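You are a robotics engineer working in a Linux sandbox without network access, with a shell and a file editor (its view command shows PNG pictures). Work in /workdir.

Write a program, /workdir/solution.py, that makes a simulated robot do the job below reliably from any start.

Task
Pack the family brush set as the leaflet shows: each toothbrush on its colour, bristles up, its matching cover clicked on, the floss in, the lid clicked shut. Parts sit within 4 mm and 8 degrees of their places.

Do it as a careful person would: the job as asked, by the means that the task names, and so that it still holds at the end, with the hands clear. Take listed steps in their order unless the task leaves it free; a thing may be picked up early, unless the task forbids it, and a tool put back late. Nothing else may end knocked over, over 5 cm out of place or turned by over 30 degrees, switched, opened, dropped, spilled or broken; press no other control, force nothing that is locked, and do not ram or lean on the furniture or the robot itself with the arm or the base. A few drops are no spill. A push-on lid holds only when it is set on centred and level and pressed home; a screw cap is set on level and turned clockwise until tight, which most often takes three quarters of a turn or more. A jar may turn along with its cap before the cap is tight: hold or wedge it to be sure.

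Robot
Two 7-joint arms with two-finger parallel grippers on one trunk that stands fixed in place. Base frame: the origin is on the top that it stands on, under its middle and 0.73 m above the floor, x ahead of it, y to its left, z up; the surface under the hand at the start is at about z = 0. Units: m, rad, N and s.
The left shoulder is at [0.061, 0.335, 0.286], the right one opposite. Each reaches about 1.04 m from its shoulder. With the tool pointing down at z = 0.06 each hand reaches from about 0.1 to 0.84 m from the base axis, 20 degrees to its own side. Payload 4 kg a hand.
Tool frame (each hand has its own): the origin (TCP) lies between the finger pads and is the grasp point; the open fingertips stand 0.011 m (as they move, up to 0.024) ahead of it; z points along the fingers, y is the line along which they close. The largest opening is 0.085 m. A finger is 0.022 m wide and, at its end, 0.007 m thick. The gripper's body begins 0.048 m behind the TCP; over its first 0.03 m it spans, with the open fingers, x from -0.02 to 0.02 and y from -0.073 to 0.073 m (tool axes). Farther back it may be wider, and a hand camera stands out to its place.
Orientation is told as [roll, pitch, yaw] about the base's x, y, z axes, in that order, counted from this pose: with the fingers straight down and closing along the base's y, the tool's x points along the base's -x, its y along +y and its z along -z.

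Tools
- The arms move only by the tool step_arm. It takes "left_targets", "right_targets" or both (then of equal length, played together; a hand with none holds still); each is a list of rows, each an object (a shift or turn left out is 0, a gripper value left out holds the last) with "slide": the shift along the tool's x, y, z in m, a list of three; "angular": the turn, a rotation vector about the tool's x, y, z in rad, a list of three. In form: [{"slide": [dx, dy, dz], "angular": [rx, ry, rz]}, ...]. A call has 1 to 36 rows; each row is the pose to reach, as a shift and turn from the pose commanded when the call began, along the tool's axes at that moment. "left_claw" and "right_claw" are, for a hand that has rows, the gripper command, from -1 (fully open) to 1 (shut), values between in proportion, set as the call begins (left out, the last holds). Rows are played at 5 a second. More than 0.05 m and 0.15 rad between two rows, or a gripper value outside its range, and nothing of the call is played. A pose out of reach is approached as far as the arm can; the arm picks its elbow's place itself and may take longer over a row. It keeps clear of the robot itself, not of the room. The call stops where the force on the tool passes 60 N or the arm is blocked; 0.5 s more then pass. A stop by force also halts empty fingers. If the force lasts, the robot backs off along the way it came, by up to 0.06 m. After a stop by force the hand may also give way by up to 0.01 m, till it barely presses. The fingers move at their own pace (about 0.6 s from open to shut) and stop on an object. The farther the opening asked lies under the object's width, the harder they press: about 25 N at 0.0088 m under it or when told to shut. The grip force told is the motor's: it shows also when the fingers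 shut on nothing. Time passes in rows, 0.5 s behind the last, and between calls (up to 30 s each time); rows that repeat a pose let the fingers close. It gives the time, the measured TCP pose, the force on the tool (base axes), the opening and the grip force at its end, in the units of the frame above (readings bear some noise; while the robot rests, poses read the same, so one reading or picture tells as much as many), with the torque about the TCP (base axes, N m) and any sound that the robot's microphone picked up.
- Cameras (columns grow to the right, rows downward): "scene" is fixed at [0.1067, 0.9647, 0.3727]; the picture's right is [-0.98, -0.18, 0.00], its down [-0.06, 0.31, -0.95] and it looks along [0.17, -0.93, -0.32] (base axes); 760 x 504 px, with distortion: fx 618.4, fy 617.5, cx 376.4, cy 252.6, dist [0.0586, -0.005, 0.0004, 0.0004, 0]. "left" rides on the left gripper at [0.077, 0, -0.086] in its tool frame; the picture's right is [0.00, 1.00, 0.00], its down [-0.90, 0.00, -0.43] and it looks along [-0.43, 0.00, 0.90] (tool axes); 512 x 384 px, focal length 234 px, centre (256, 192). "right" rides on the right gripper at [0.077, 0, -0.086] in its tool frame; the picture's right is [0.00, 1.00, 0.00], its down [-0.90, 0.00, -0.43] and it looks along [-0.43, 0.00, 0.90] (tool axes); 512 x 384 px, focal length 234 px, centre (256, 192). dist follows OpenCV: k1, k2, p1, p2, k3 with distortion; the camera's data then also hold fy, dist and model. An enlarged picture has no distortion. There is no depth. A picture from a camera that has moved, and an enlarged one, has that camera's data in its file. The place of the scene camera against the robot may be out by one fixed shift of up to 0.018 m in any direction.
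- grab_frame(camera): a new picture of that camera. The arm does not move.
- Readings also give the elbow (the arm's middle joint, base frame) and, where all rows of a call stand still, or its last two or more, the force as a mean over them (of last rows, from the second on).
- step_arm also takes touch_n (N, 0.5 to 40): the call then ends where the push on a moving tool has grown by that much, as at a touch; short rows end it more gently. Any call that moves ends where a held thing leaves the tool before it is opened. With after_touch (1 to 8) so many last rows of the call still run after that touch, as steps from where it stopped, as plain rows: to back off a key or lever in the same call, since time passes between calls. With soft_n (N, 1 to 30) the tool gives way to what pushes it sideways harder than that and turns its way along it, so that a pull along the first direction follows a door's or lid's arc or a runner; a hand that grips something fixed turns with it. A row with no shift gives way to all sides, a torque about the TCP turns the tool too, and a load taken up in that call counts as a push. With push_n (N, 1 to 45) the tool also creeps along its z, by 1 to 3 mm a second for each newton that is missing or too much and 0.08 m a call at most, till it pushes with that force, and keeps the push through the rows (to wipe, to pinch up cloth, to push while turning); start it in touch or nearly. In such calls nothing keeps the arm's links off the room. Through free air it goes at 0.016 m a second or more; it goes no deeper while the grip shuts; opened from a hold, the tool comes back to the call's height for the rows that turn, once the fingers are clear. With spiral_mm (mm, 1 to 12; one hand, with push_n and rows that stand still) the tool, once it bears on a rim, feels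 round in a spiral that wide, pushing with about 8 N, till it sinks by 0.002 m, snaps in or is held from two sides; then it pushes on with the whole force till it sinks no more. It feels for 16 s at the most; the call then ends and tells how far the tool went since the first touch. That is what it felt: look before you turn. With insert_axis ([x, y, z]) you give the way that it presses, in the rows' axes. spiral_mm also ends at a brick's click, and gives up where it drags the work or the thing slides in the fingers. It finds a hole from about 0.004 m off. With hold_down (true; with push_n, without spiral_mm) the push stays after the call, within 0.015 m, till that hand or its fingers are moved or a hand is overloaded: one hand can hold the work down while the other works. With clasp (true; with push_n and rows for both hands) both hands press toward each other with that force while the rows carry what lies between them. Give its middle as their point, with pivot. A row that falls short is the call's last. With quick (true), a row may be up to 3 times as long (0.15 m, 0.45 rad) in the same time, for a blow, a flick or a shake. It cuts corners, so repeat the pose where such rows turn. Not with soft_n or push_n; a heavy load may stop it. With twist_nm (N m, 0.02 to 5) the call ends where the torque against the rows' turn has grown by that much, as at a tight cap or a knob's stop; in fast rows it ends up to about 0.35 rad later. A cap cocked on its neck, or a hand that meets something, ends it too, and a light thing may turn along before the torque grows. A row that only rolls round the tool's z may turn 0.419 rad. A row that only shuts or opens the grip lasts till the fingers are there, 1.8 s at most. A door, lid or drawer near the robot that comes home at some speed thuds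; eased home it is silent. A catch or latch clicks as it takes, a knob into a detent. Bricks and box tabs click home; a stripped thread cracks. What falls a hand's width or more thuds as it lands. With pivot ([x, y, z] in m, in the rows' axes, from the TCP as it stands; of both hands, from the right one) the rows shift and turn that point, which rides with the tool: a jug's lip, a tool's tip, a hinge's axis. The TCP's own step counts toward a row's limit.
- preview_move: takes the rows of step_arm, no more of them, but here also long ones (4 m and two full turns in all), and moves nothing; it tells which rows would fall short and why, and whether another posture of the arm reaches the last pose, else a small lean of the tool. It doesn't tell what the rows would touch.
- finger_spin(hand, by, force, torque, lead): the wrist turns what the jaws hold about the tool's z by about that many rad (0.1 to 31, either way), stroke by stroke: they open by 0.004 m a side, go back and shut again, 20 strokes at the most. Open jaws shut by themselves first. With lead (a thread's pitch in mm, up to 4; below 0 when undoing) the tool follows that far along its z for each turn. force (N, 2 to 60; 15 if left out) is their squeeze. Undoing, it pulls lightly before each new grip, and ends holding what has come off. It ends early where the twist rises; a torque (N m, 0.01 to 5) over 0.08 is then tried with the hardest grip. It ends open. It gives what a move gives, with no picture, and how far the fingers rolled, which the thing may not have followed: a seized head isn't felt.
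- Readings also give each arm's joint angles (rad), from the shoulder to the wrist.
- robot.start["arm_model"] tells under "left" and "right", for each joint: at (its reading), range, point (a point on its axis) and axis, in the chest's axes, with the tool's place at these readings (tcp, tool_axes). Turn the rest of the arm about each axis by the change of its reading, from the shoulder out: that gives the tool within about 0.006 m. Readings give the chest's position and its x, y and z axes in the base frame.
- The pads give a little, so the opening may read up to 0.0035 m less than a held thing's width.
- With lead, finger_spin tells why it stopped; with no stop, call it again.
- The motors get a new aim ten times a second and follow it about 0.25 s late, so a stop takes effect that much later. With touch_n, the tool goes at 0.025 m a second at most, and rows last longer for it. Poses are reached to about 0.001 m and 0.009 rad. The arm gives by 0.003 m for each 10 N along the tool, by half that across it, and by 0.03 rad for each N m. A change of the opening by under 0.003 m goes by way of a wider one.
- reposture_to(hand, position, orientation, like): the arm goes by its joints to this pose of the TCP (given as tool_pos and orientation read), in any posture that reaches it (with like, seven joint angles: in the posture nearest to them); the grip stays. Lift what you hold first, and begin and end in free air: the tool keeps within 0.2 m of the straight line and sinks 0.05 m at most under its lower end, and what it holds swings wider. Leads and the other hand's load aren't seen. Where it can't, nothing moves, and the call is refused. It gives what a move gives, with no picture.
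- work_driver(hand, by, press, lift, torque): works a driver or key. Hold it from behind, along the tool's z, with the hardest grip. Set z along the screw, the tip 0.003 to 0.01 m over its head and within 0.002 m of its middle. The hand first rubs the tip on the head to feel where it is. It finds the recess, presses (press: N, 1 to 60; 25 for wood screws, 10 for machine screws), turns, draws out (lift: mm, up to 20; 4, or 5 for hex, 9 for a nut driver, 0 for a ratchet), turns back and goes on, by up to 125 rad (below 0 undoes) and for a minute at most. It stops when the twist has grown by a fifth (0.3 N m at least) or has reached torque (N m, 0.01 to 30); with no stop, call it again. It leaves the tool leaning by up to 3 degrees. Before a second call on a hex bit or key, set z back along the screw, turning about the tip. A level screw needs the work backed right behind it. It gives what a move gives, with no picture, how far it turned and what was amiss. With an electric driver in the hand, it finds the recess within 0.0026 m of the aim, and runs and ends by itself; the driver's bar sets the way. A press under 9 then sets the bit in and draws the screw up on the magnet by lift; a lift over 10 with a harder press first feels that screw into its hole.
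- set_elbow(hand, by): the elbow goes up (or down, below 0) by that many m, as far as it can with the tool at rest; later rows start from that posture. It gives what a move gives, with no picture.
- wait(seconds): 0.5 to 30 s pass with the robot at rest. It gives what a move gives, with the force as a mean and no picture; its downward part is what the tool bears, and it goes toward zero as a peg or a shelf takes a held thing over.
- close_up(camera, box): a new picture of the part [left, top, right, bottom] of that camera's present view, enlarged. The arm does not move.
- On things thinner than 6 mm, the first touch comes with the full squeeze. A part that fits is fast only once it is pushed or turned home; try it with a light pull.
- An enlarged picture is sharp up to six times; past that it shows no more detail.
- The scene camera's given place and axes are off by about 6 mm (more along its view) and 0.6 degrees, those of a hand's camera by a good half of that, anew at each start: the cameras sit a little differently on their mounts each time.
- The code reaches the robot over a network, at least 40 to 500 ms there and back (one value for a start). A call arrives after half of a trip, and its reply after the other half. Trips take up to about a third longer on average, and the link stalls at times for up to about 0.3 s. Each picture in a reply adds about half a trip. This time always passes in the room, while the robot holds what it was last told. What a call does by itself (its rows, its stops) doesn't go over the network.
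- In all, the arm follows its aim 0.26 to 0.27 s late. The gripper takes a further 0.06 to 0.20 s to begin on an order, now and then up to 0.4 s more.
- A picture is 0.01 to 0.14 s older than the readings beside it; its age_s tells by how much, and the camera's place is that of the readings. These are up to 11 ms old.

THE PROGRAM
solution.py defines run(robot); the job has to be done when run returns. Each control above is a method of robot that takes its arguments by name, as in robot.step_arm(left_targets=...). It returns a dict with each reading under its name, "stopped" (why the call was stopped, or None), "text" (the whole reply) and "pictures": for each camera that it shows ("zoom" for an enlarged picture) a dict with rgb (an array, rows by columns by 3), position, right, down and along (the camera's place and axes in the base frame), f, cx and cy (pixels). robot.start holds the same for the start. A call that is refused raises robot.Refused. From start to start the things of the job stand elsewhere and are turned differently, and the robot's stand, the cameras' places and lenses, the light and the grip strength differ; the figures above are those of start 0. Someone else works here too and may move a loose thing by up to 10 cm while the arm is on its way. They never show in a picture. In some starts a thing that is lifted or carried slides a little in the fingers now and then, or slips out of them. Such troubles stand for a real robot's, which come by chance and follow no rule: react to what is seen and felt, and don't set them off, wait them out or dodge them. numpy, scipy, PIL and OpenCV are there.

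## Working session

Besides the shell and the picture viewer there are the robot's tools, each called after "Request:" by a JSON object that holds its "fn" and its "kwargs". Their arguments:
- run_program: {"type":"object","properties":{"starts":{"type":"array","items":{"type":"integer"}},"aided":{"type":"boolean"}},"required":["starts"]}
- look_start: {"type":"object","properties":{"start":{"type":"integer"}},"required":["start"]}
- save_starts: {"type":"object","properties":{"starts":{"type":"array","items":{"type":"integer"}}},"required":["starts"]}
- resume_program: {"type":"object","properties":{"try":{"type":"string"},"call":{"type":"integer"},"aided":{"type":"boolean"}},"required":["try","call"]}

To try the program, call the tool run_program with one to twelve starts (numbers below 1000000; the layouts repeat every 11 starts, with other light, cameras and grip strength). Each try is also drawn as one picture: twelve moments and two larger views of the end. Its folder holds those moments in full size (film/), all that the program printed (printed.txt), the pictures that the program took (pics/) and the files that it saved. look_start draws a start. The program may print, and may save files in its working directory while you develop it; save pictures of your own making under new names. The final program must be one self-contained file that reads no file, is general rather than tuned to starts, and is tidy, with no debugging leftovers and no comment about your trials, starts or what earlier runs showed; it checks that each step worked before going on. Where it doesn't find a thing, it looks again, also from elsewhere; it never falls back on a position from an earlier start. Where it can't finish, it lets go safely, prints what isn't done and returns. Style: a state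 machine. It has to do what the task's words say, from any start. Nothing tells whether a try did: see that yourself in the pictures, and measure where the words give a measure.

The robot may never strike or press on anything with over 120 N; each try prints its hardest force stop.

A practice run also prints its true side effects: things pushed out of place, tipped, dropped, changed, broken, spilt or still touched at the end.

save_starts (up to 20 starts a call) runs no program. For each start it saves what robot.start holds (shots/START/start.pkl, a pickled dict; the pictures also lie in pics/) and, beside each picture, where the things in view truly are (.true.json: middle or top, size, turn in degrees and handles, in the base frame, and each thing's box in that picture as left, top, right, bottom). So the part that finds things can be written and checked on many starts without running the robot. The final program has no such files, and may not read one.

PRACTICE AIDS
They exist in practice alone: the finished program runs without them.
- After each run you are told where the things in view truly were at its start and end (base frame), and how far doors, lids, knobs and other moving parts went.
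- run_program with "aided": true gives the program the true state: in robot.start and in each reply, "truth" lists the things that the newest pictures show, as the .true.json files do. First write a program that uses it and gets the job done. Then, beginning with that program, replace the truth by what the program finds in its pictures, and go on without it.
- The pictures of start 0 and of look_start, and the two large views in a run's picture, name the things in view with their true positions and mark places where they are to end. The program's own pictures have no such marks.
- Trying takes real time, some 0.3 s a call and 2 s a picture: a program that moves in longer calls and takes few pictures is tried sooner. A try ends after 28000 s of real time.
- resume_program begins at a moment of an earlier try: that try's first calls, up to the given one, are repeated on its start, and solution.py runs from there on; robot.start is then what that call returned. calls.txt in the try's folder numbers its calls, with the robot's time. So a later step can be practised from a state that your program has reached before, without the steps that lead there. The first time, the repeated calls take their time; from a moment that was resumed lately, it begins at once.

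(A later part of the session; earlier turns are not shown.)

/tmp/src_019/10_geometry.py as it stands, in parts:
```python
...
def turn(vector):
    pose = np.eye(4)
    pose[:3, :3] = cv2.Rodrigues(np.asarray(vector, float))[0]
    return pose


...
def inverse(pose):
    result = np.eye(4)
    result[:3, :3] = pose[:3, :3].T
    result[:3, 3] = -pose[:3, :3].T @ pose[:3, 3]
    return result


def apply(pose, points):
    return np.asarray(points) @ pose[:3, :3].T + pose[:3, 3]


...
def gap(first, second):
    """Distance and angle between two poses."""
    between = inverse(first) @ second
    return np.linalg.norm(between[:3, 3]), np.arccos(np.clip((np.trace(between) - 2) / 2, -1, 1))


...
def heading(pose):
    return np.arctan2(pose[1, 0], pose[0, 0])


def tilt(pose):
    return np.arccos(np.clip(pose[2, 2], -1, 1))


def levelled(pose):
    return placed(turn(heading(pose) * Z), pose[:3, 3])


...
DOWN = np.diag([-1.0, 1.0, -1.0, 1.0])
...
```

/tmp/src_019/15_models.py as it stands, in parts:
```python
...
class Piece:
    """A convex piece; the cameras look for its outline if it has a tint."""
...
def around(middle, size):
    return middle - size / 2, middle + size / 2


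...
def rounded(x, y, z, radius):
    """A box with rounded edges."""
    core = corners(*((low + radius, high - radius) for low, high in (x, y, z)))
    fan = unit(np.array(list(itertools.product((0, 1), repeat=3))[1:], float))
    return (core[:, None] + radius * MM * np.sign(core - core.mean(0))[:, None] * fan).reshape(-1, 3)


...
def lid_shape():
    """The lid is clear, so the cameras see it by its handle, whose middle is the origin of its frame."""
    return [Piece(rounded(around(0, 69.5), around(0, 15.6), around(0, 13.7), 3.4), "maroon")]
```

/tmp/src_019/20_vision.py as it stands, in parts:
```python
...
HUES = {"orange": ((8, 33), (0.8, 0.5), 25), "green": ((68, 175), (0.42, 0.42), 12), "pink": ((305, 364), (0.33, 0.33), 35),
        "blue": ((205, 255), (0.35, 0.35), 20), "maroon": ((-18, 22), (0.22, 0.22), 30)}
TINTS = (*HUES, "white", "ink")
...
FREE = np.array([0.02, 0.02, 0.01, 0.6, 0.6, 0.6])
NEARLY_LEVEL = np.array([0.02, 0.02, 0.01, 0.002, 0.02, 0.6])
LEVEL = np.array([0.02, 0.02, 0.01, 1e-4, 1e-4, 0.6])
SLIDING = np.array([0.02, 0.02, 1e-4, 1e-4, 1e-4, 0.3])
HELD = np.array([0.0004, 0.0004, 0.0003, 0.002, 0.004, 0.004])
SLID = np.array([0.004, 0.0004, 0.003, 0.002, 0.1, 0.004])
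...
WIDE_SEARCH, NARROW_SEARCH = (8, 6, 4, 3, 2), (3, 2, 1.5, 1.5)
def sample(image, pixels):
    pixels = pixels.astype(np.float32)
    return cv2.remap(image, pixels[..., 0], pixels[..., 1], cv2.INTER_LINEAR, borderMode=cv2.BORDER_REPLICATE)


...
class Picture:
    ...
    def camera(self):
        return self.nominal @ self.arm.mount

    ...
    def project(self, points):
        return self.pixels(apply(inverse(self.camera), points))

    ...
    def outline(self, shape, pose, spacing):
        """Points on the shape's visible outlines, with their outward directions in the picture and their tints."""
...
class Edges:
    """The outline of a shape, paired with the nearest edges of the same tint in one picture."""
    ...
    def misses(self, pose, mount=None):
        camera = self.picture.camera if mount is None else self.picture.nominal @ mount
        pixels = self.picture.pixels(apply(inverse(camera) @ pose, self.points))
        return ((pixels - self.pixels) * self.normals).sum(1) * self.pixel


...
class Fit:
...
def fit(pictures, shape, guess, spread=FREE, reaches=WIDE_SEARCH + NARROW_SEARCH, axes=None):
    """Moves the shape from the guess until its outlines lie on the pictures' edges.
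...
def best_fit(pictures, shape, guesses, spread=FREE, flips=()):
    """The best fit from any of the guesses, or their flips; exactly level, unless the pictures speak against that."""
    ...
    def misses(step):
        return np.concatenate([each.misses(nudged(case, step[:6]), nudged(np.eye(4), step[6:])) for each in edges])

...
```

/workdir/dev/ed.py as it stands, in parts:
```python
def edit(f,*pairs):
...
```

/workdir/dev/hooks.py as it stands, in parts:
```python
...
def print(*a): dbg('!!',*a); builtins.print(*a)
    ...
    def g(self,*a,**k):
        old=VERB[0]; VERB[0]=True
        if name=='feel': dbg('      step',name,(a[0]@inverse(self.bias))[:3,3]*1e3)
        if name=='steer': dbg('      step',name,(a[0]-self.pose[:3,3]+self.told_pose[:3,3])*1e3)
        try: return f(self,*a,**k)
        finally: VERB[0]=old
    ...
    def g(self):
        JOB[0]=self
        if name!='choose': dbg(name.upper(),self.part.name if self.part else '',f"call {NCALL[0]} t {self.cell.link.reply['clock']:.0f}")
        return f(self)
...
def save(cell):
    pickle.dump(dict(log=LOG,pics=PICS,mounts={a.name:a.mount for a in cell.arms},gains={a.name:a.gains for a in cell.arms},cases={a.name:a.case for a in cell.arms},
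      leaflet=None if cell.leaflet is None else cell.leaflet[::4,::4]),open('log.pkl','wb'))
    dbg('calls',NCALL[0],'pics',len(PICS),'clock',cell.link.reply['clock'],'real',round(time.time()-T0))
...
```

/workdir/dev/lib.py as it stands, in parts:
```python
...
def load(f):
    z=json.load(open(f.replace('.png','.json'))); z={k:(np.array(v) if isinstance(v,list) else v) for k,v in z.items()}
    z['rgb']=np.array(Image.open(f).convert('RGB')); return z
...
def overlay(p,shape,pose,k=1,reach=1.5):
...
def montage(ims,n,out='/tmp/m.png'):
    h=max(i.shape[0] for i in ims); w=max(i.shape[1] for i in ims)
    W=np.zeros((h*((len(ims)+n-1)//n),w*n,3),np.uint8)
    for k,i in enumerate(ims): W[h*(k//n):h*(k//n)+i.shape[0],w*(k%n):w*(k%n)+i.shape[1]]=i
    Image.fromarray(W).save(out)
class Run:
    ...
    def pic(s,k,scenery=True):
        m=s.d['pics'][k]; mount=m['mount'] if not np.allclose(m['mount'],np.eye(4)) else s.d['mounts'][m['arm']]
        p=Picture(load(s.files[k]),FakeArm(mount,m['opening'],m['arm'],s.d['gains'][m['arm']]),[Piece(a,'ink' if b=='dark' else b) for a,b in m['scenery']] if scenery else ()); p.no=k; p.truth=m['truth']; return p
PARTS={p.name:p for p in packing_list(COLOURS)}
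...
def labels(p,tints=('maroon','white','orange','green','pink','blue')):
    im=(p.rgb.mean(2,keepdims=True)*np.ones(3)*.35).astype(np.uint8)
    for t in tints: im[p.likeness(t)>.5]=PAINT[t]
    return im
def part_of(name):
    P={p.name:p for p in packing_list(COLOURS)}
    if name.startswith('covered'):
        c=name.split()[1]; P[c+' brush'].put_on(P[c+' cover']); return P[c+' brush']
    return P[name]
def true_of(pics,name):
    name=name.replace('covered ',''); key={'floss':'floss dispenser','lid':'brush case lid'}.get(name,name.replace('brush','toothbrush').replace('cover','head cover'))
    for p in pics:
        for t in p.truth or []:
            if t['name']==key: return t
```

View /tmp/m.png

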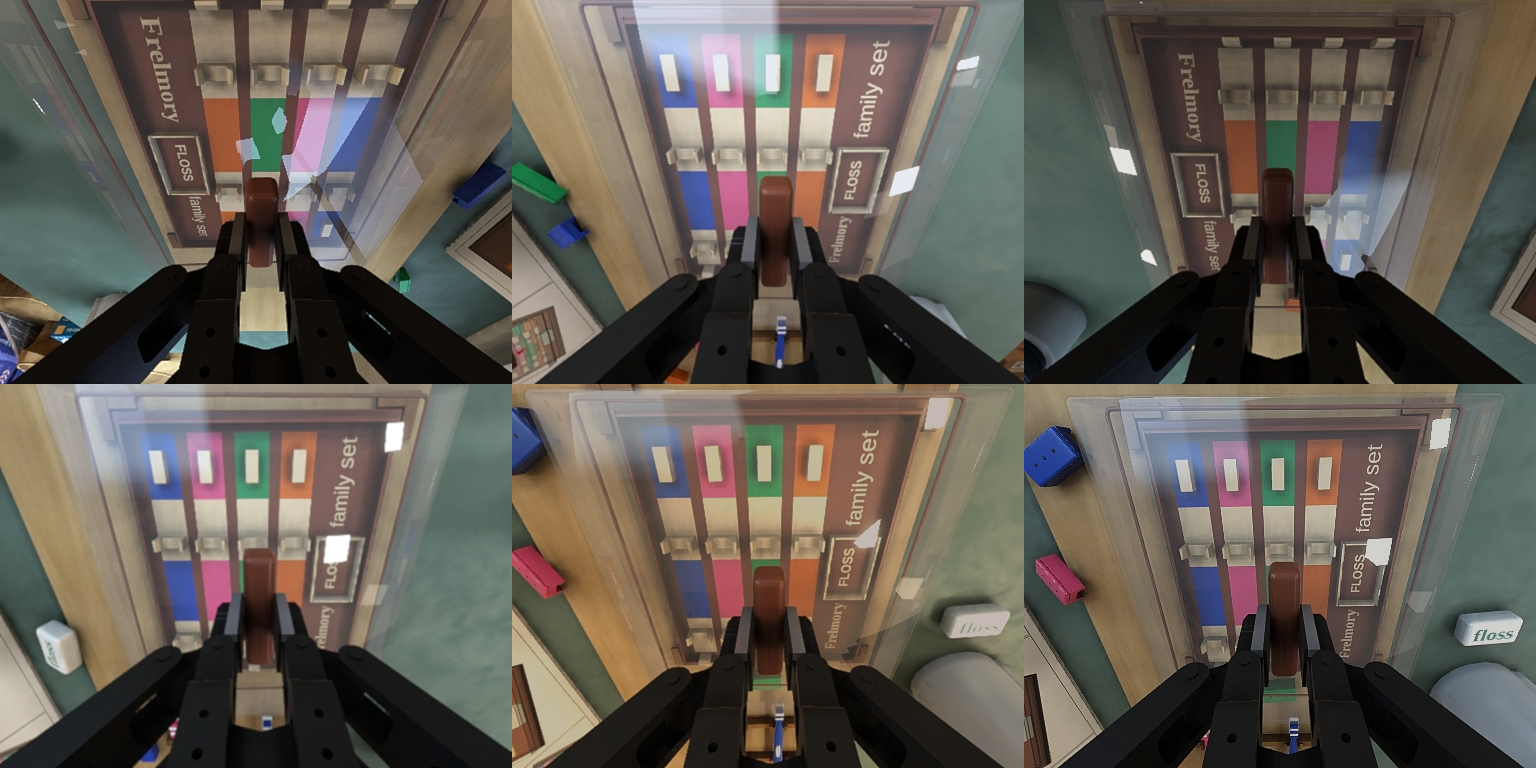

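```bash
cd /workdir; cat > /tmp/v.py <<'EOF'
from lib import *
ims=[]
def crop(p,shape,pose,im,k=2):
    px=p.project(apply(pose,np.concatenate([s.points for s in shape]))); c=(px.min(0)+px.max(0))/2*k; h=190
    im=cv2.copyMakeBorder(im,h,h,h,h,0); x,y=np.round(c).astype(int); return im[y:y+2*h,x:x+2*h]
for n,st in ((21,21),(21,14),(19,12)):
    r=Run(n,st); l=[l for l in r.log if l['what']=='examine' and l['name']=='lid'][0]
    for k in l['pics']:
        p=r.pic(k); ims.append(crop(p,PARTS['lid'].shape,l['pose'],overlay(p,PARTS['lid'].shape,l['pose'],2)))
    ims.append(crop(p,PARTS['lid'].shape,l['pose'],cv2.resize(labels(p,('maroon',)),None,fx=2,fy=2)))
montage(ims,4)
EOF
./py /tmp/v.py
```

```text
(no output)
```

View /tmp/m.png

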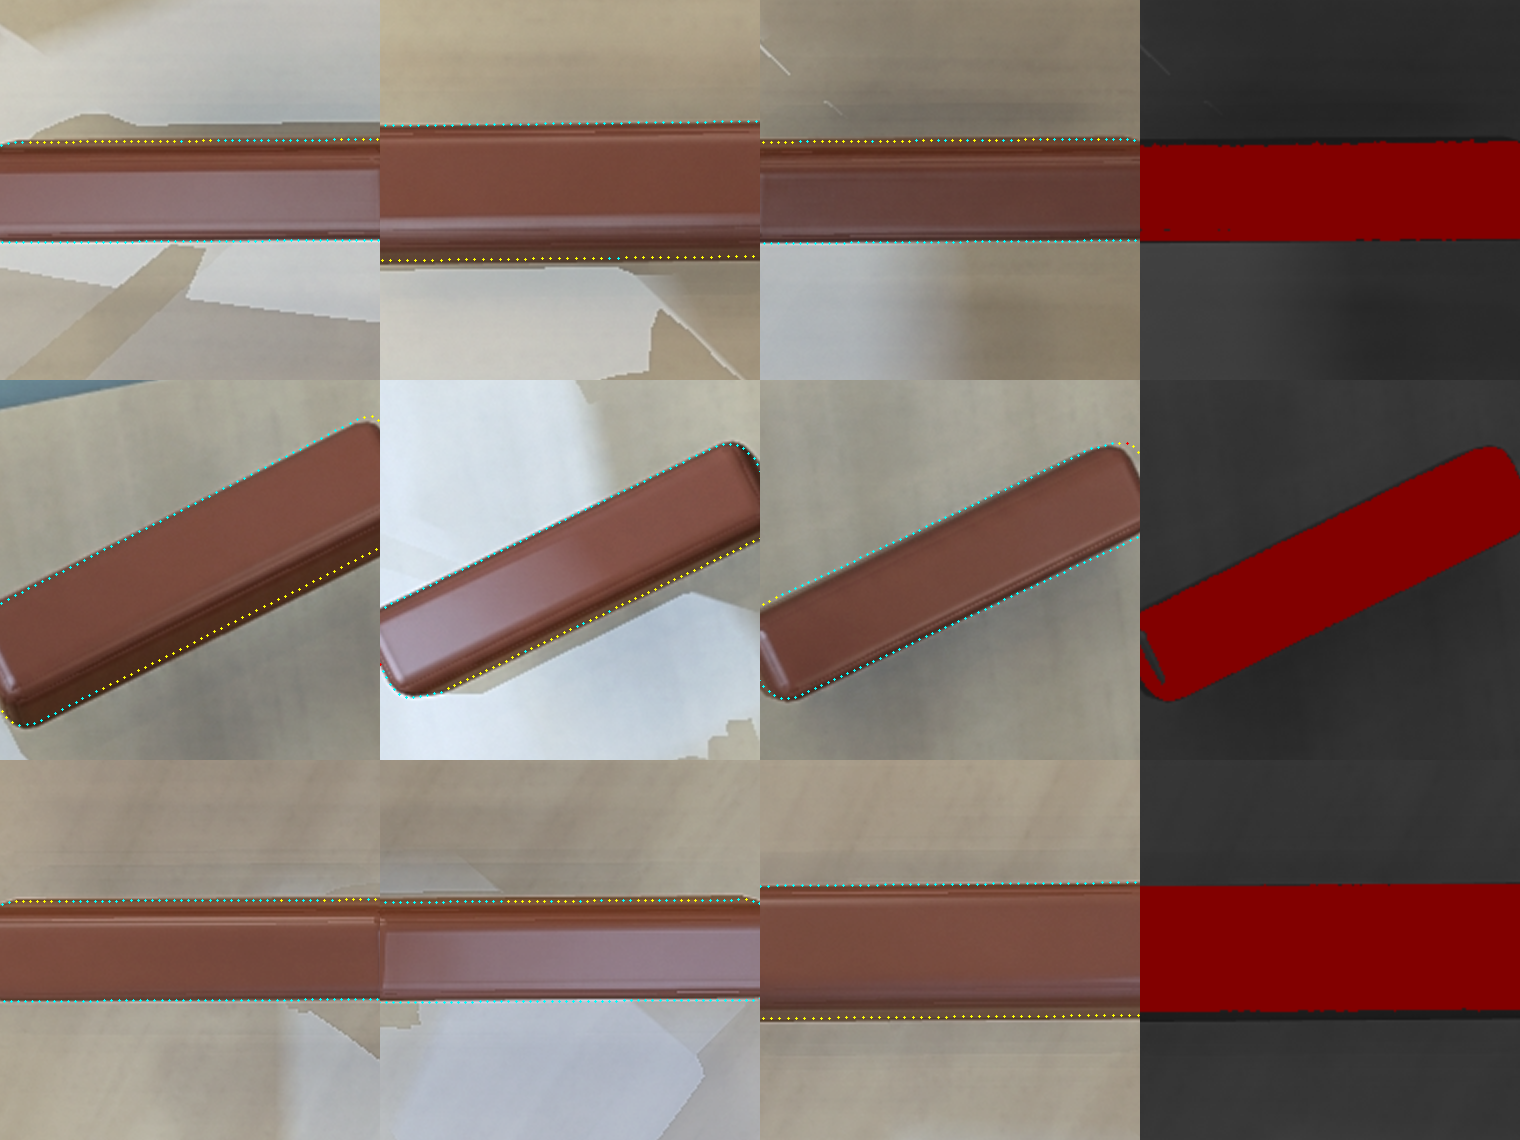

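```bash
cd /workdir; for d in runs/018_* runs/019_* runs/021_*; do tac $d/debug.txt | sed -n '1,/^SEAT lid/p' | tac | awk -v d=$d '/step feel/{if(!g){gsub(/[\[\]]/," ");g=$5; printf "%s: ",d}} g&&/step [0-9]/{s=$0; gsub(/[\[\]]/," "); if(!e) printf "%.0f/%.0f ",$5-g,$9; if(s~/snap|click/){printf "CLICK ";e=1}} END{if(g)print ""}'; done 2>/dev/null | cut -c1-200
cat > /tmp/s.py <<'EOF'
from lib import *
I=[];O=[]
for d in sorted(glob.glob('/workdir/runs/01[89]_*')+glob.glob('/workdir/runs/021_*')):
    n,st=int(d.split('/')[-1][:3]),int(d.split('start')[1]); r=Run(n,st)
    L=[l for l in r.log if l['what']=='examine' and l['name']=='lid' and l['share']>.69][:1]
    for l in L:
        for k in l['pics']:
            p=r.pic(k); pts,nr,t=p.outline(PARTS['lid'].shape,l['pose'],3); px=p.project(apply(l['pose'],pts)); mm=p.focal/ (p.camera[2,3]-.046)/1000
            sm=cv2.GaussianBlur(p.rgb,(0,0),.6)
            I.append(sample(sm,(px-nr*mm*.6)[None])[0]); O.append(sample(sm,(px+nr*mm*2)[None])[0])
I=np.concatenate(I);O=np.concatenate(O); pickle.dump((I,O),open('/tmp/io.pkl','wb'))
def hsv(a): return cv2.cvtColor(a[None],cv2.COLOR_RGB2HSV)[0]
im=np.full((600,1400,3),255,np.uint8)
for A,c in((O,(0,120,255)),(I,(200,0,0))):
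    h=hsv(A); hue=(h[:,0]+180)%360-180
    for x,y,v,rg in zip(hue,h[:,1],h[:,2],A[:,0]/A[:,1]):
        cv2.circle(im,(int((x+60)*5),int(600-y*700)),0,c,-1); cv2.circle(im,(int(700+(rg-.8)*400),int(600-v*2.3)),0,c,-1)
for x in range(-60,80,10): cv2.putText(im,str(x),((x+60)*5,590),0,.4,(0,0,0))
for x in np.arange(.8,2.5,.2): cv2.putText(im,f'{x:.1f}',(int(700+(x-.8)*400),590),0,.4,(0,0,0))
for y in np.arange(.1,.9,.1): cv2.putText(im,f'{y:.1f}',(0,int(600-y*700)),0,.4,(0,0,0))
Image.fromarray(im).save('/tmp/m.png')
EOF
./py /tmp/s.py
```

```text
runs/018_start0: 1/0 0/-0 1/-1 0/1 0/4 0/9 0/0 0/0 0/0 0/-1 2/-2 1/-0 0/2 0/6 0/7 0/3 0/-0 0/0 -1/0 -1/0 0/-0 -1/-0 -1/2 -1/5 -1/12 -0/0 -0/-0 0/-0 0/0 2/1 1/0 0/3 0/8 0/1 0/1 -7/-0 -6/-0 -1/-0 -0/0 -
runs/018_start1: 7/0 7/3 7/3 6/2 5/4 4/6 4/8 4/10 4/13 4/14 4/16 4/18 4/19 4/21 -1/15 CLICK 
runs/018_start10: 1/-0 1/0 1/1 1/2 1/7 2/0 2/-1 2/-0 2/1 3/-0 2/2 2/4 2/6 2/1 2/-0 -2/-0 -1/-1 -1/-0 -2/2 -2/6 -0/0 -0/0 3/-0 3/1 4/1 3/-1 3/1 3/2 2/5 2/11 3/1 3/0 2/0 2/1 15/0 14/3 14/5 13/8 CLICK CL
runs/018_start2: 1/1 1/2 0/4 0/7 0/9 0/12 0/14 -1/17 CLICK 
runs/018_start3: 2/-2 2/1 1/4 0/4 0/5 0/9 -1/13 CLICK 
runs/018_start4: 1/1 1/2 1/5 1/8 1/11 1/13 1/16 -0/18 CLICK 
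runs/018_start5: 3/1 3/3 2/3 1/4 -0/4 -0/6 -0/6 -1/11 -1/12 -2/12 CLICK 
runs/018_start6: -0/0 -0/0 0/1 0/3 0/6 0/6 0/3 0/1 0/-1 -3/0 -3/-0 -2/0 -2/0 -3/3 -3/5 -3/10 -3/0 -3/-0 -1/-1 -1/-1 -1/-0 -1/3 -1/6 -1/0 -1/-1 1/-0 1/-0 2/0 2/0 2/3 1/5 1/7 1/1 1/1 -11/0 -11/0 11/2 11
runs/018_start7: 3/-1 3/0 2/1 2/3 1/4 0/6 -0/6 -0/7 -1/10 -1/12 -1/14 -1/15 -2/15 CLICK 
runs/018_start8: 2/0 1/2 1/2 1/4 0/7 -1/8 CLICK 
runs/018_start9: 8/-0 8/2 7/2 7/3 5/4 5/6 5/9 5/11 5/13 5/15 5/14 5/17 5/19 2/15 CLICK 
runs/019_start11: 2/2 0/3 -0/4 -0/6 -0/8 -0/10 -0/12 -1/13 -1/15 -2/14 CLICK 
runs/019_start12: 10/-0 10/3 9/4 9/5 9/5 7/5 3/-0 2/-2 -0/0 -1/1 -0/5 -0/3 -0/6 -0/8 -0/9 -1/11 -1/12 -1/13 -2/13 CLICK 
runs/019_start13: 2/-0 2/3 1/5 1/5 -0/7 -0/10 -0/13 -2/13 CLICK 
runs/019_start14: 10/-2 9/-0 9/2 9/5 9/7 9/10 9/14 9/16 9/20 8/22 8/22 8/23 8/27 7/29 4/24 3/26 3/27 3/28 3/31 3/5 3/1 2/1 89/-1 244/0 242/0 246/-0 243/0 245/0 244/-0 240/1 242/-1 244/0 244/0 242/1 24
runs/019_start15: 2/1 2/3 2/6 2/8 2/10 1/16 0/15 CLICK 
runs/019_start16: 2/0 2/2 2/5 1/7 1/10 1/10 1/12 0/12 CLICK 
runs/019_start17: 2/-0 2/3 2/4 2/7 2/10 2/15 1/14 CLICK 
runs/019_start18: 3/1 2/4 2/3 2/7 2/9 2/12 2/14 2/18 2/16 2/19 2/19 2/23 2/27 2/28 2/28 2/30 2/31 -1/5 -1/-0 -1/-0 96/-1 248/0 48/0 249/-1 48/1 251/-0 48/-0 247/0 49/0 246/-0 49/0 249/0 49/1 248/-0 48
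runs/019_start19: 1/1 0/2 1/3 -0/5 -0/4 -0/6 -0/9 -1/12 CLICK 
runs/019_start20: 2/0 2/2 2/3 2/8 2/6 2/10 2/11 2/13 2/15 1/16 CLICK 
runs/019_start21: 6/2 6/2 5/3 5/4 5/7 5/8 5/9 5/11 5/14 5/15 5/16 5/18 5/20 5/22 4/24 4/25 4/27 4/28 4/28 4/30 2/30 2/32 2/11 2/0 2/2 97/-0 254/-0 52/0 253/0 54/0 252/0 53/1 253/0 52/-0 254/0 53/-0 25
runs/021_start1: 3/1 2/2 2/4 0/4 0/8 0/9 -1/13 CLICK 
runs/021_start12: 2/1 2/0 2/7 2/8 2/11 1/14 1/14 CLICK 
runs/021_start14: 3/1 2/2 2/4 2/4 2/7 2/10 1/13 1/14 CLICK 
runs/021_start18: 2/-1 1/2 1/6 1/8 1/12 1/16 0/16 CLICK 
runs/021_start19: 2/2 1/3 1/4 1/11 1/10 1/12 -0/12 CLICK 
runs/021_start21: 2/1 2/2 1/2 1/4 0/4 -0/4 -0/7 -0/10 -0/12 -1/12 CLICK 
```

View /tmp/m.png

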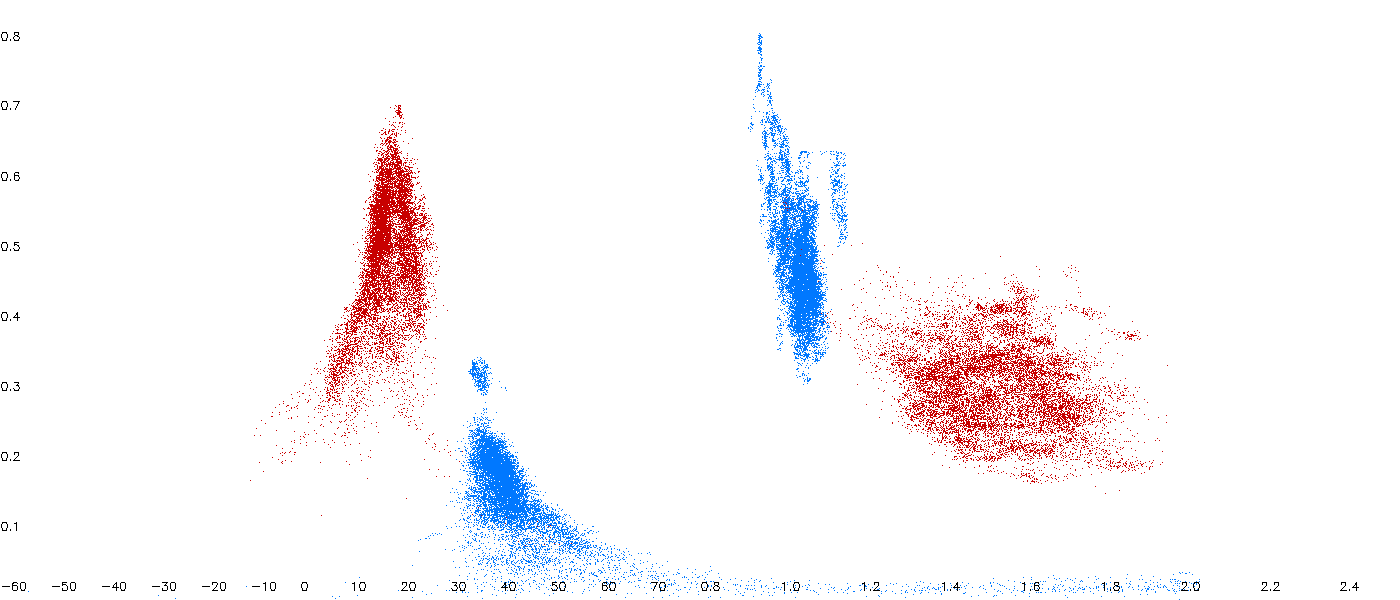

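```bash
cd /workdir; cat > /tmp/l1.py <<'EOF'
from lib import *
import lib
C=[]
for d in sorted(glob.glob('/workdir/runs/01[89]_*')+glob.glob('/workdir/runs/021_*')):
    n,st=int(d.split('/')[-1][:3]),int(d.split('start')[1]); r=Run(n,st)
    ex=[l for l in r.log if l['what']=='examine' and l['name']=='lid' and l['share']>.69]
    for l in ex: C.append((n,st,r,l))
lid=PARTS['lid']
for hi,pitch in eval(sys.argv[1]):
    HUES['maroon']=((-18,hi),)+HUES['maroon'][1:]; out=[]
    for n,st,r,l in C:
        ps=[r.pic(k) for k in l['pics']]; t=true_of(ps,'lid')
        if not t: continue
        sp=NEARLY_LEVEL.copy(); sp[4]=pitch
        f=fit(ps,lid.shape,levelled(l['pose']),sp)
        e=(inverse(f.pose)@np.r_[t['centre'],1])[:3]*1e3+[0,0,14.6]
        out.append([*e,np.degrees(tilt(f.pose)),t['tilt'],f.share,t['centre'][2]>.0345])
    o=np.array(out)
    for on in (0,1):
        q=o[o[:,6]==on]
        print(hi,pitch,'on case' if on else 'board  ',len(q),'rms',np.sqrt((q[:,:3]**2).mean(0)),'max',np.abs(q[:,:3]).max(0),'mean z',q[:,2].mean().round(2),'tilt level',q[q[:,4]==0,3].max().round(1),q[q[:,4]==0,3].mean().round(1),'tilted',q[q[:,4]>0,3],'share',q[:,5].min().round(2),q[:,5].mean().round(2))
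EOF
./py /tmp/l1.py "[(22,.02),(26,.02),(28,.02),(28,.06),(30,.06)]"
```

```text
22 0.02 board   31 rms [0.67 0.61 0.74] max [1.58 1.33 1.5 ] mean z 0.57 tilt level 0.6 0.2 tilted [2.2  2.71 2.22 2.92 2.15 3.01] share 0.7 0.86
22 0.02 on case 22 rms [0.56 0.57 2.08] max [1.58 1.28 2.82] mean z 2.02 tilt level 1.9 1.1 tilted [] share 0.84 0.93
26 0.02 board   31 rms [0.66 0.62 0.97] max [1.59 1.32 1.88] mean z 0.81 tilt level 0.5 0.2 tilted [1.95 2.44 1.99 2.83 2.   2.72] share 0.78 0.92
26 0.02 on case 22 rms [0.56 0.58 2.2 ] max [1.55 1.26 2.97] mean z 2.15 tilt level 1.8 1.1 tilted [] share 0.81 0.92
28 0.02 board   31 rms [0.66 0.63 1.  ] max [1.61 1.35 1.96] mean z 0.86 tilt level 0.5 0.1 tilted [1.85 2.31 1.99 2.8  1.85 2.59] share 0.76 0.92
28 0.02 on case 22 rms [0.55 0.58 2.23] max [1.55 1.26 2.97] mean z 2.17 tilt level 1.8 1.1 tilted [] share 0.82 0.91
28 0.06 board   31 rms [0.67 0.63 1.  ] max [1.61 1.35 1.96] mean z 0.85 tilt level 0.7 0.2 tilted [2.46 3.56 2.52 3.43 2.8  3.37] share 0.76 0.92
28 0.06 on case 22 rms [0.61 0.58 2.2 ] max [1.58 1.26 2.94] mean z 2.15 tilt level 2.5 1.7 tilted [] share 0.82 0.92
30 0.06 board   31 rms [0.67 0.64 1.01] max [1.62 1.37 1.99] mean z 0.86 tilt level 0.7 0.2 tilted [2.45 3.62 2.53 3.39 2.75 3.34] share 0.76 0.92
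30 0.06 on case 22 rms [0.6  0.58 2.22] max [1.58 1.26 2.96] mean z 2.16 tilt level 2.6 1.7 tilted [] share 0.82 0.91
```

```bash
cd /workdir; cat > /tmp/l2.py <<'EOF'
from lib import *
HUES['maroon']=((-18,27),)+HUES['maroon'][1:]
C=[]
for d in sorted(glob.glob('/workdir/runs/019_*')+glob.glob('/workdir/runs/021_*')):
    n,st=int(d.split('/')[-1][:3]),int(d.split('start')[1]); r=Run(n,st)
    ex=[l for l in r.log if l['what']=='examine' and l['name']=='lid' and l['share']>.69][:1]
    pk=[l for l in r.log if l['what']=='pick' and l['name']=='lid'][:1]
    ps=[r.pic(k) for k in ex[0]['pics']]; t=true_of(ps,'lid')
    if t['tilt']==0: C.append((ps,r.pic(pk[0]['pics'][0]),ex[0]['pose'],t))
def ev(L,W,top,bot,rad,show=False):
    shape=[Piece(rounded(around(0,L),around(0,W),(bot,top),rad),'maroon')]; o=[]
    for ps,pk,pose,t in C:
        f=fit(ps,shape,pose,LEVEL,NARROW_SEARCH); g=fit([pk],shape,f.pose,SLIDING,NARROW_SEARCH)
        m=np.concatenate([Edges(p,shape,f.pose,.002).misses(f.pose) for p in ps])*1e3
        e=(inverse(f.pose)@np.r_[t['centre'],1])[:3]*1e3+[0,0,14.6]
        o.append([f.share,g.share,np.abs(m).mean(),*e,*((inverse(f.pose)@g.pose)[:2,3]*1e3)])
    o=np.array(o); print((L,W,top,bot,rad),'share',o[:,0].min().round(2),o[:,0].mean().round(3),o[:,1].mean().round(3),'miss',o[:,2].mean().round(3),'err',np.sqrt((o[:,3:5]**2).mean(0)),'z',o[:,5].mean().round(2),o[:,5].std().round(2),'pick',np.sqrt((o[:,6:]**2).mean(0)),flush=True)
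    return o[:,2].mean()
p=[69.5,15.6,6.85,-6.85,3.4]; best=ev(*p)
for rnd in range(2):
    for i,s in ((0,.5),(1,.3),(3,1.),(4,.6)):
        for sg in (1,-1):
            moved=False
            while True:
                q=list(p); q[i]=round(q[i]+sg*s,2); v=ev(*q)
                if v<best-.001: best,p,moved=v,q,True
                else: break
            if moved: break
print(p)
EOF
./py /tmp/l2.py
```

```text
(69.5, 15.6, 6.85, -6.85, 3.4) share 0.87 0.915 0.996 miss 0.215 err [0.66 0.57] z 0.85 0.3 pick [0.92 0.42]
(70.0, 15.6, 6.85, -6.85, 3.4) share 0.87 0.933 0.996 miss 0.218 err [0.68 0.57] z 1.04 0.29 pick [0.82 0.42]
(69.0, 15.6, 6.85, -6.85, 3.4) share 0.85 0.904 0.984 miss 0.247 err [0.64 0.57] z 0.74 0.32 pick [1.07 0.42]
(69.5, 15.9, 6.85, -6.85, 3.4) share 0.99 0.999 0.997 miss 0.175 err [0.67 0.56] z 1.2 0.33 pick [0.84 0.4 ]
(69.5, 16.2, 6.85, -6.85, 3.4) share 0.98 0.996 0.99 miss 0.181 err [0.67 0.55] z 1.47 0.34 pick [0.81 0.39]
(69.5, 15.9, 6.85, -5.85, 3.4) share 0.86 0.912 0.984 miss 0.232 err [0.66 0.57] z 1.23 0.35 pick [0.99 0.42]
(69.5, 15.9, 6.85, -7.85, 3.4) share 0.98 0.998 0.996 miss 0.128 err [0.67 0.56] z 1.09 0.3 pick [0.76 0.4 ]
(69.5, 15.9, 6.85, -8.85, 3.4) share 0.98 0.996 0.995 miss 0.124 err [0.68 0.56] z 0.86 0.3 pick [0.71 0.4 ]
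(69.5, 15.9, 6.85, -9.85, 3.4) share 0.96 0.994 0.997 miss 0.191 err [0.68 0.56] z 0.7 0.29 pick [0.68 0.4 ]
(69.5, 15.9, 6.85, -8.85, 4.0) share 0.99 0.999 0.998 miss 0.146 err [0.66 0.56] z 0.48 0.31 pick [0.8 0.4]
(69.5, 15.9, 6.85, -8.85, 2.8) share 0.94 0.986 0.989 miss 0.232 err [0.69 0.56] z 1.32 0.3 pick [0.72 0.4 ]
(70.0, 15.9, 6.85, -8.85, 3.4) share 0.97 0.994 0.995 miss 0.145 err [0.68 0.56] z 0.98 0.31 pick [0.72 0.4 ]
(69.0, 15.9, 6.85, -8.85, 3.4) share 0.98 0.997 0.997 miss 0.147 err [0.68 0.56] z 0.78 0.31 pick [0.75 0.4 ]
(69.5, 16.2, 6.85, -8.85, 3.4) share 0.95 0.993 0.995 miss 0.235 err [0.68 0.56] z 1.06 0.3 pick [0.72 0.4 ]
(69.5, 15.6, 6.85, -8.85, 3.4) share 0.98 0.997 0.998 miss 0.1 err [0.68 0.56] z 0.71 0.29 pick [0.72 0.4 ]
(69.5, 15.3, 6.85, -8.85, 3.4) share 0.99 0.998 0.999 miss 0.172 err [0.67 0.56] z 0.5 0.27 pick [0.74 0.41]
(69.5, 15.6, 6.85, -7.85, 3.4) share 0.99 0.998 0.998 miss 0.154 err [0.67 0.56] z 0.84 0.29 pick [0.8  0.41]
(69.5, 15.6, 6.85, -9.85, 3.4) share 0.98 0.998 0.996 miss 0.097 err [0.68 0.56] z 0.49 0.3 pick [0.67 0.4 ]
(69.5, 15.6, 6.85, -10.85, 3.4) share 0.97 0.995 0.976 miss 0.163 err [0.68 0.56] z 0.36 0.29 pick [0.7 0.4]
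(69.5, 15.6, 6.85, -9.85, 4.0) share 0.99 0.998 0.999 miss 0.126 err [0.67 0.56] z 0.11 0.29 pick [0.75 0.4 ]
(69.5, 15.6, 6.85, -9.85, 2.8) share 0.97 0.988 0.966 miss 0.201 err [0.68 0.56] z 0.97 0.3 pick [0.76 0.4 ]
[69.5, 15.6, 6.85, -9.85, 3.4]
```

```bash
cd /workdir; cat > /tmp/e4.py <<'EOF'
from ed import edit
edit('src/15_models.py',('rounded(around(0, 69.5), around(0, 15.6), around(0, 13.7), 3.4)','rounded(around(0, 69.5), around(0, 15.6), (-9.5, 6.85), 3.7)'))
edit('src/20_vision.py',('"maroon": ((-18, 22)','"maroon": ((-18, 27)'),('NEARLY_LEVEL = np.array([0.02, 0.02, 0.01, 0.002, 0.02, 0.6])','NEARLY_LEVEL = np.array([0.02, 0.02, 0.01, 0.002, 0.05, 0.6])'))
EOF
./py /tmp/e4.py; cat > /tmp/l3.py <<'EOF'
from lib import *
lid=PARTS['lid']
for d in sorted(glob.glob('/workdir/runs/01[89]_*')+glob.glob('/workdir/runs/021_*')):
    n,st=int(d.split('/')[-1][:3]),int(d.split('start')[1]); r=Run(n,st); out=f'{n}/{st:2d} '
    def err(f,t): return f"{(inverse(f.pose)@np.r_[t['centre'],1])[:3]*1e3+[0,0,14.6]} t{np.degrees(tilt(f.pose)):.1f}/{t['tilt']} {f.share:.2f}"
    np.set_printoptions(precision=1)
    for l in [l for l in r.log if l['what']=='examine' and l['name']=='lid' and l['share']>.69]:
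        ps=[r.pic(k) for k in l['pics']]; t=true_of(ps,'lid')
        if t and (t['tilt'] or t['centre'][2]>.0345): out+=' EX '+err(best_fit(ps,lid.shape,[levelled(l['pose'])],NEARLY_LEVEL),t)
    H=[l for l in r.log if l['what']=='look_in_hand' and l['name']=='lid'][:1]
    for l in H:
        p=r.pic(l['pics'][0]); t=true_of([p],'lid'); ex=l['guesses'][0]; pads=l['axes']
        seen=fit([p],lid.shape,ex,HELD,NARROW_SEARCH,pads)
        slid=max((fit([p],lid.shape,pads@turn(a*Y)@inverse(pads)@ex,SLID,axes=pads) for a in (0,-.15,.15)),key=lambda f:f.merit)
        out+='  HELD '+err(seen,t)+'  SLID '+err(slid,t)
    print(out)
EOF
./py /tmp/l3.py
```

```text
18/ 0 
18/ 1  EX [-0.2  0.6  0.9] t0.0/0 0.98  HELD [0.2 0.6 0.3] t0.5/0 0.94  SLID [0.8 0.5 1.7] t0.4/0 0.97
18/10 
18/ 2  EX [0.8 1.1 0. ] t0.0/0 0.95  HELD [0.3 0.6 0.2] t0.6/1 1.00  SLID [1.5 0.5 2.5] t4.6/1 1.00
18/ 3  EX [ 0.7  1.1 -0.1] t0.0/4 1.00 EX [ 0.3 -0.1  1.4] t0.0/0 0.94  HELD [0.6 0.7 1.5] t0.3/4 0.63  SLID [0.3 0.6 0.5] t3.4/4 0.89
18/ 4  EX [ 1.3 -1.3  0.8] t0.0/0 0.94  HELD [ 1.3 -0.4  0.8] t0.1/0 0.91  SLID [ 0.7 -0.4  0. ] t0.9/0 0.93
18/ 5  EX [-0.1 -0.1  0.5] t0.0/0 0.99  HELD [-0.6  0.4  1.1] t0.4/1 0.90  SLID [-1.2  0.3  1.9] t1.5/1 0.94
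18/ 6 
18/ 7  EX [0.6 0.5 0.6] t0.0/0 0.99  HELD [ 0.5 -0.6 -0.8] t0.2/0 0.96  SLID [-0.8 -0.7  1.5] t1.8/0 0.96
18/ 8  EX [ 0.3 -0.9  0.4] t3.6/4 1.00 EX [-0.7  0.3 -0.1] t0.0/0 0.99  HELD [-1.1  0.2  0.9] t0.4/2 0.88  SLID [-0.6  0.1  0.1] t0.2/2 0.92
18/ 9  EX [0.  1.2 0.5] t0.0/0 0.98  HELD [ 0.1  0.6 -0. ] t0.1/0 0.93  SLID [ 1.3  0.6 -1.3] t2.5/0 0.92
19/11  EX [ 0.4 -0.   0.5] t0.0/0 0.99  HELD [1.5 0.1 0.2] t0.4/0 0.17  SLID [ 1.4 -0.1  2. ] t1.1/0 0.96
19/12  EX [0.2 0.2 1.2] t0.0/0 0.94  HELD [2.  0.5 0.8] t0.1/0 0.13  SLID [0.4 0.3 0.7] t0.5/0 0.93
19/13  EX [0.1 0.1 0.4] t0.0/0 1.00  HELD [-0.2  0.   0.6] t0.2/0 1.00  SLID [0.3 0.1 0.2] t0.2/0 1.00
19/14  EX [ 0.2  1.1 -0.4] t0.0/4 1.00  HELD [  0.5   0.1 -10.4] t0.2/5 0.21  SLID [-5.8 -0.2 -4.2] t8.8/5 0.97
19/15  EX [-0.9  0.3  0.4] t0.0/0 0.98  HELD [-0.7  0.2 -0.3] t0.4/1 0.84  SLID [-2.1  0.3  1.6] t2.2/1 0.85
19/16  EX [0.2 0.2 0.2] t0.0/0 0.98  HELD [ 0.8  0.  -1.9] t0.0/0 0.61  SLID [ 1.5  0.1 -1.4] t1.9/0 1.00
19/17  EX [-0.2  0.   0.6] t0.0/0 0.98  HELD [-0.2  0.5  0.3] t0.2/0 1.00  SLID [-0.3  0.5  0.3] t0.4/0 1.00
19/18   HELD [-0.6  0.2  0.2] t0.1/0 0.87  SLID [-1.   0.   1.6] t1.4/0 0.88
19/19  EX [-0.3 -0.4 -0.1] t3.5/4 1.00 EX [-0.2  0.1  0.2] t0.0/0 0.99  HELD [-0.9 -0.5  1.7] t0.1/4 0.64  SLID [-0.5 -0.6  0.1] t2.3/4 0.98
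19/20  EX [ 0.  -0.2  0.6] t0.0/0 0.97  HELD [ 0.4 -0.1 -0.6] t0.1/0 0.98  SLID [ 0.4 -0.1 -0.2] t0.7/0 0.96
19/21   HELD [-0.6 -0.4  0.1] t0.2/0 0.83  SLID [ 1.3 -0.3 -1.2] t2.1/0 0.98
21/ 1  EX [0.9 0.1 0.2] t0.0/0 1.00  HELD [0.7 0.6 0.1] t0.3/0 0.90  SLID [ 2.3  0.5 -1.4] t1.6/0 0.91
21/12  EX [-0.4 -0.6  0.2] t0.0/0 0.97  HELD [ 0.2 -0.4 -0.3] t0.3/1 0.85  SLID [-0.  -0.4 -0.2] t1.2/1 0.83
21/14  EX [-0.4 -0.2 -1.2] t0.0/4 0.92 EX [-0.  -0.7  0.6] t0.0/0 0.96  HELD [-0.4 -0.4 -0.4] t0.3/3 0.34  SLID [-0.8 -0.3 -1. ] t4.0/3 0.95
21/18  EX [ 0.4 -1.3  0.6] t0.0/0 1.00  HELD [ 0.6 -1.4  0.3] t0.4/1 0.91  SLID [ 2.2 -1.4 -1.3] t1.8/1 0.92
21/19  EX [-0.4 -0.4 -0.3] t3.6/4 1.00 EX [-0.2  0.1  0.2] t0.0/0 1.00  HELD [-1.2  0.2 -0.1] t0.1/2 0.91  SLID [-1.3  0.2 -0.1] t0.5/2 0.93
21/21  EX [0.2 0.2 0.7] t0.0/0 0.91  HELD [-0.7 -0.6  0.4] t0.0/0 0.62  SLID [ 1.7 -0.4 -1. ] t1.7/0 1.00
```

```bash
cd /workdir; cat > /tmp/l4.py <<'EOF'
from lib import *
np.set_printoptions(precision=1); N=0
for d in sorted(glob.glob('/workdir/runs/01[6789]_*')+glob.glob('/workdir/runs/021_*')):
    n,st=int(d.split('/')[-1][:3]),int(d.split('start')[1]); r=Run(n,st); seen=set()
    for l in r.log:
        if l['what']=='look_in_hand' and l['pics'][0] not in seen:
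            seen.add(l['pics'][0]); m=r.d['pics'][l['pics'][0]]
            class P: truth=m['truth']
            t=true_of([P],l['name']); ex=l['guesses'][0]; N+=1
            if not t: continue
            off=np.array([0,0,-14.6]) if l['name']=='lid' else np.zeros(3)
            e=np.array(t['centre'])*1e3-apply(ex,off*1e-3)*1e3; e=turn(-heading(ex)*Z)[:3,:3]@e
            if np.linalg.norm(e)>2.3 or t['tilt']>2: print(n,st,l['name'],e,'tilt',t['tilt'],'exp tilt',round(np.degrees(tilt(ex)),1),'lean',round(np.degrees(np.arccos(-l['axes'][2,2]))),'grip x',(inverse(ex)@l['axes'])[:3,3]*1e3)
print(N)
EOF
./py /tmp/l4.py
```

```text
16 0 pink brush [-0.6 -1.  -2. ] tilt 0 exp tilt 0.2 lean 0 grip x [ 5. -0. -0.]
16 1 pink brush [2.7 0.2 0.7] tilt 0 exp tilt 0.3 lean 0 grip x [ 5.  0. -0.]
16 1 green cover [ 2.4 -0.6 -0.1] tilt 0 exp tilt 0.2 lean 0 grip x [ 0.  0. -0.]
16 7 green brush [-0.8 -1.2 -2. ] tilt 0 exp tilt 0.4 lean 9 grip x [ 4.5 -0.   0.7]
16 7 pink cover [ 0.7 -0.3  0.8] tilt 5 exp tilt 0.1 lean 6 grip x [0.3 0.  0. ]
17 6 green brush [-2.1  0.6 -1.3] tilt 0 exp tilt 0.3 lean 0 grip x [ 3.6 -0.  -0. ]
18 0 floss [ 0.8  0.8 -2.8] tilt 2 exp tilt 0.2 lean 9 grip x [ 0.   0.7 -0.1]
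18 10 blue cover [0.2 0.8 0.2] tilt 7 exp tilt 0.2 lean 0 grip x [-1.7 -0.  -0. ]
18 2 green cover [0.1 0.4 0.4] tilt 3 exp tilt 0.1 lean 6 grip x [ 0.2  0.  -0. ]
18 2 blue cover [-1.1 -0.5 -1.4] tilt 3 exp tilt 0.2 lean 17 grip x [-2.7  0.  -0.8]
18 2 floss [ 0.8  1.1 -3.5] tilt 0 exp tilt 0.3 lean 0 grip x [ 0.   0.2 -0. ]
18 3 lid [0.8 0.9 1.3] tilt 4 exp tilt 0.3 lean 17 grip x [-0.2  0.   0.1]
18 6 pink cover [ 1.2 -0.3 -2.5] tilt 1 exp tilt 0.4 lean 0 grip x [-0.6  0.  -0. ]
18 9 green cover [-1.2 -1.5 -2.4] tilt 1 exp tilt 0.3 lean 0 grip x [-0.3  0.  -0. ]
19 12 lid [2.5 0.4 0.6] tilt 0 exp tilt 0.1 lean 0 grip x [-0.4  0.  -0. ]
19 13 green cover [-0.6  0.2  1.9] tilt 3 exp tilt 0.2 lean 6 grip x [ 0.3 -0.  -0. ]
19 14 blue brush [ 2.5 -0.1  1.9] tilt 0 exp tilt 0.2 lean 0 grip x [3.9 0.  0. ]
19 14 lid [  0.6   0.3 -10.5] tilt 5 exp tilt 0.2 lean 17 grip x [ 1.6  0.  -0.5]
19 16 blue brush [ 1.  -0.1 -2.3] tilt 0 exp tilt 0.0 lean 9 grip x [ 5.  -0.   0.8]
19 17 green cover [ 1.4 -0.2  0.2] tilt 5 exp tilt 0.1 lean 0 grip x [-0.1  0.   0. ]
19 19 floss [-0.1  1.4  0.9] tilt 3 exp tilt 0.2 lean 17 grip x [0.  0.6 0.2]
19 19 lid [-1.1 -0.4  1.8] tilt 4 exp tilt 0.1 lean 0 grip x [-1.9  0.   0. ]
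19 21 blue cover [-0.1 -0.1  0.5] tilt 6 exp tilt 0.3 lean 0 grip x [-0.2  0.  -0. ]
21 14 lid [-0.2 -0.  -0.6] tilt 3 exp tilt 0.3 lean 17 grip x [ 1.2 -0.  -0.4]
283
```

```bash
cd /workdir; cat > /tmp/l5.py <<'EOF'
from lib import *
np.set_printoptions(precision=2); R={}
V={'old':(False,SLID),'g1.5':(True,np.array([.0015,.0004,.005,.002,.1,.004])),'g0.8':(True,np.array([.0008,.0004,.005,.002,.06,.004]))}
for d in sorted(glob.glob('/workdir/runs/01[89]_*')+glob.glob('/workdir/runs/021_*')):
    n,st=int(d.split('/')[-1][:3]),int(d.split('start')[1]); r=Run(n,st); seen=set()
    for l in r.log:
        if l['what']=='look_in_hand' and l['pics'][0] not in seen:
            seen.add(l['pics'][0]); p=r.pic(l['pics'][0]); t=true_of([p],l['name']); ex=l['guesses'][0]; part=part_of(l['name'])
            if not t: continue
            off=np.array([0,0,14.6]) if l['name']=='lid' else np.zeros(3)
            def err(f): return [*((inverse(f.pose)@np.r_[t['centre'],1])[:3]*1e3+off),np.degrees(tilt(f.pose))-t['tilt'],f.share]
            held=fit([p],part.shape,ex,HELD,NARROW_SEARCH,l['axes']); row={'held':err(held),'moved':gap(held.pose,ex)[0]}
            for k,(g,sp) in V.items():
                pads=levelled(l['axes']@DOWN) if g else l['axes']
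                row[k]=err(max((fit([p],part.shape,pads@turn(a*Y)@inverse(pads)@ex,sp,axes=pads) for a in (0,-.15,.15)),key=lambda f:f.merit))
            R[n,st,l['name'],l['pics'][0]]=row
pickle.dump(R,open('/tmp/inhand.pkl','wb'))
EOF
time ./py /tmp/l5.py; cat > /tmp/l6.py <<'EOF'
import pickle,numpy as np
np.set_printoptions(precision=2,suppress=True,linewidth=200)
R=pickle.load(open('/tmp/inhand.pkl','rb'))
for kind in ('brush','cover','floss','lid'):
    rows=[(k,v) for k,v in R.items() if k[2].endswith(kind)]
    for name in ['held']+[k for k in rows[0][1] if k not in('held','moved')]:
        for rule in ('always','if') if name!='held' else ('always',):
            E=np.array([v[name] if rule=='always' or v[name][4]>v['held'][4]+.06 or v['moved']>.0015 else v['held'] for k,v in rows])
            print(kind,len(rows),name,rule,'rms',np.sqrt((E[:,:4]**2).mean(0)),'max',np.abs(E[:,:4]).max(0),'share',E[:,4].min().round(2))
EOF
python /tmp/l6.py
```

```text
brush 89 held always rms [0.75 0.69 0.75 0.38] max [2.25 1.78 1.92 0.96] share 0.82
brush 89 old always rms [0.7  0.69 0.75 0.85] max [1.9  1.77 1.86 2.66] share 0.83
brush 89 old if rms [0.72 0.69 0.74 0.43] max [2.25 1.78 1.92 1.6 ] share 0.82
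brush 89 g1.5 always rms [0.72 0.69 0.82 0.85] max [1.9  1.77 2.16 2.46] share 0.83
brush 89 g1.5 if rms [0.73 0.69 0.78 0.38] max [2.25 1.78 2.16 0.96] share 0.82
brush 89 g0.8 always rms [0.72 0.69 0.98 0.83] max [1.9  1.78 4.17 2.67] share 0.83
brush 89 g0.8 if rms [0.74 0.69 0.75 0.41] max [2.25 1.78 1.92 1.44] share 0.82
cover 87 held always rms [0.83 0.77 0.69 1.36] max [1.77 1.68 2.25 6.74] share 0.73
cover 87 old always rms [0.82 0.77 0.66 1.29] max [1.9  1.66 1.92 6.65] share 0.82
cover 87 old if rms [0.81 0.77 0.63 1.35] max [1.65 1.68 2.1  6.74] share 0.81
cover 87 g1.5 always rms [0.79 0.77 0.67 1.32] max [1.65 1.68 1.89 6.49] share 0.83
cover 87 g1.5 if rms [0.81 0.77 0.63 1.32] max [1.65 1.68 2.1  6.74] share 0.81
cover 87 g0.8 always rms [0.79 0.77 0.63 1.41] max [1.79 1.67 1.93 6.34] share 0.86
cover 87 g0.8 if rms [0.82 0.77 0.67 1.23] max [1.77 1.68 2.25 6.74] share 0.84
floss 27 held always rms [0.64 0.56 1.03 0.87] max [1.56 1.2  3.46 2.87] share 0.22
floss 27 old always rms [0.69 0.55 0.72 0.72] max [1.57 1.39 1.36 1.48] share 0.84
floss 27 old if rms [0.66 0.51 0.6  0.82] max [1.56 1.2  1.4  2.87] share 0.83
floss 27 g1.5 always rms [0.68 0.55 0.69 0.73] max [1.57 1.37 1.36 1.55] share 0.84
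floss 27 g1.5 if rms [0.66 0.52 0.61 0.83] max [1.56 1.2  1.4  2.87] share 0.83
floss 27 g0.8 always rms [0.67 0.59 0.73 0.9 ] max [1.57 1.47 1.54 1.65] share 0.85
floss 27 g0.8 if rms [0.67 0.55 0.64 0.82] max [1.56 1.2  1.4  2.87] share 0.83
lid 25 held always rms [0.82 0.5  2.22 1.65] max [ 2.02  1.36 10.43  4.84] share 0.13
lid 25 old always rms [1.65 0.48 1.46 1.64] max [5.81 1.39 4.21 3.8 ] share 0.83
lid 25 old if rms [1.42 0.48 1.14 1.25] max [5.81 1.36 4.21 3.8 ] share 0.84
lid 25 g1.5 always rms [1.29 0.5  1.6  1.72] max [2.35 1.37 3.5  5.25] share 0.86
lid 25 g1.5 if rms [0.93 0.49 1.1  1.01] max [2.25 1.36 2.72 2.33] share 0.84
lid 25 g0.8 always rms [1.5  0.5  2.18 2.41] max [3.12 1.37 4.89 6.59] share 0.81
lid 25 g0.8 if rms [1.13 0.49 1.53 1.34] max [3.12 1.36 4.89 4.46] share 0.84
real	1m4.974s
user	1m4.691s
sys	0m0.448s
```

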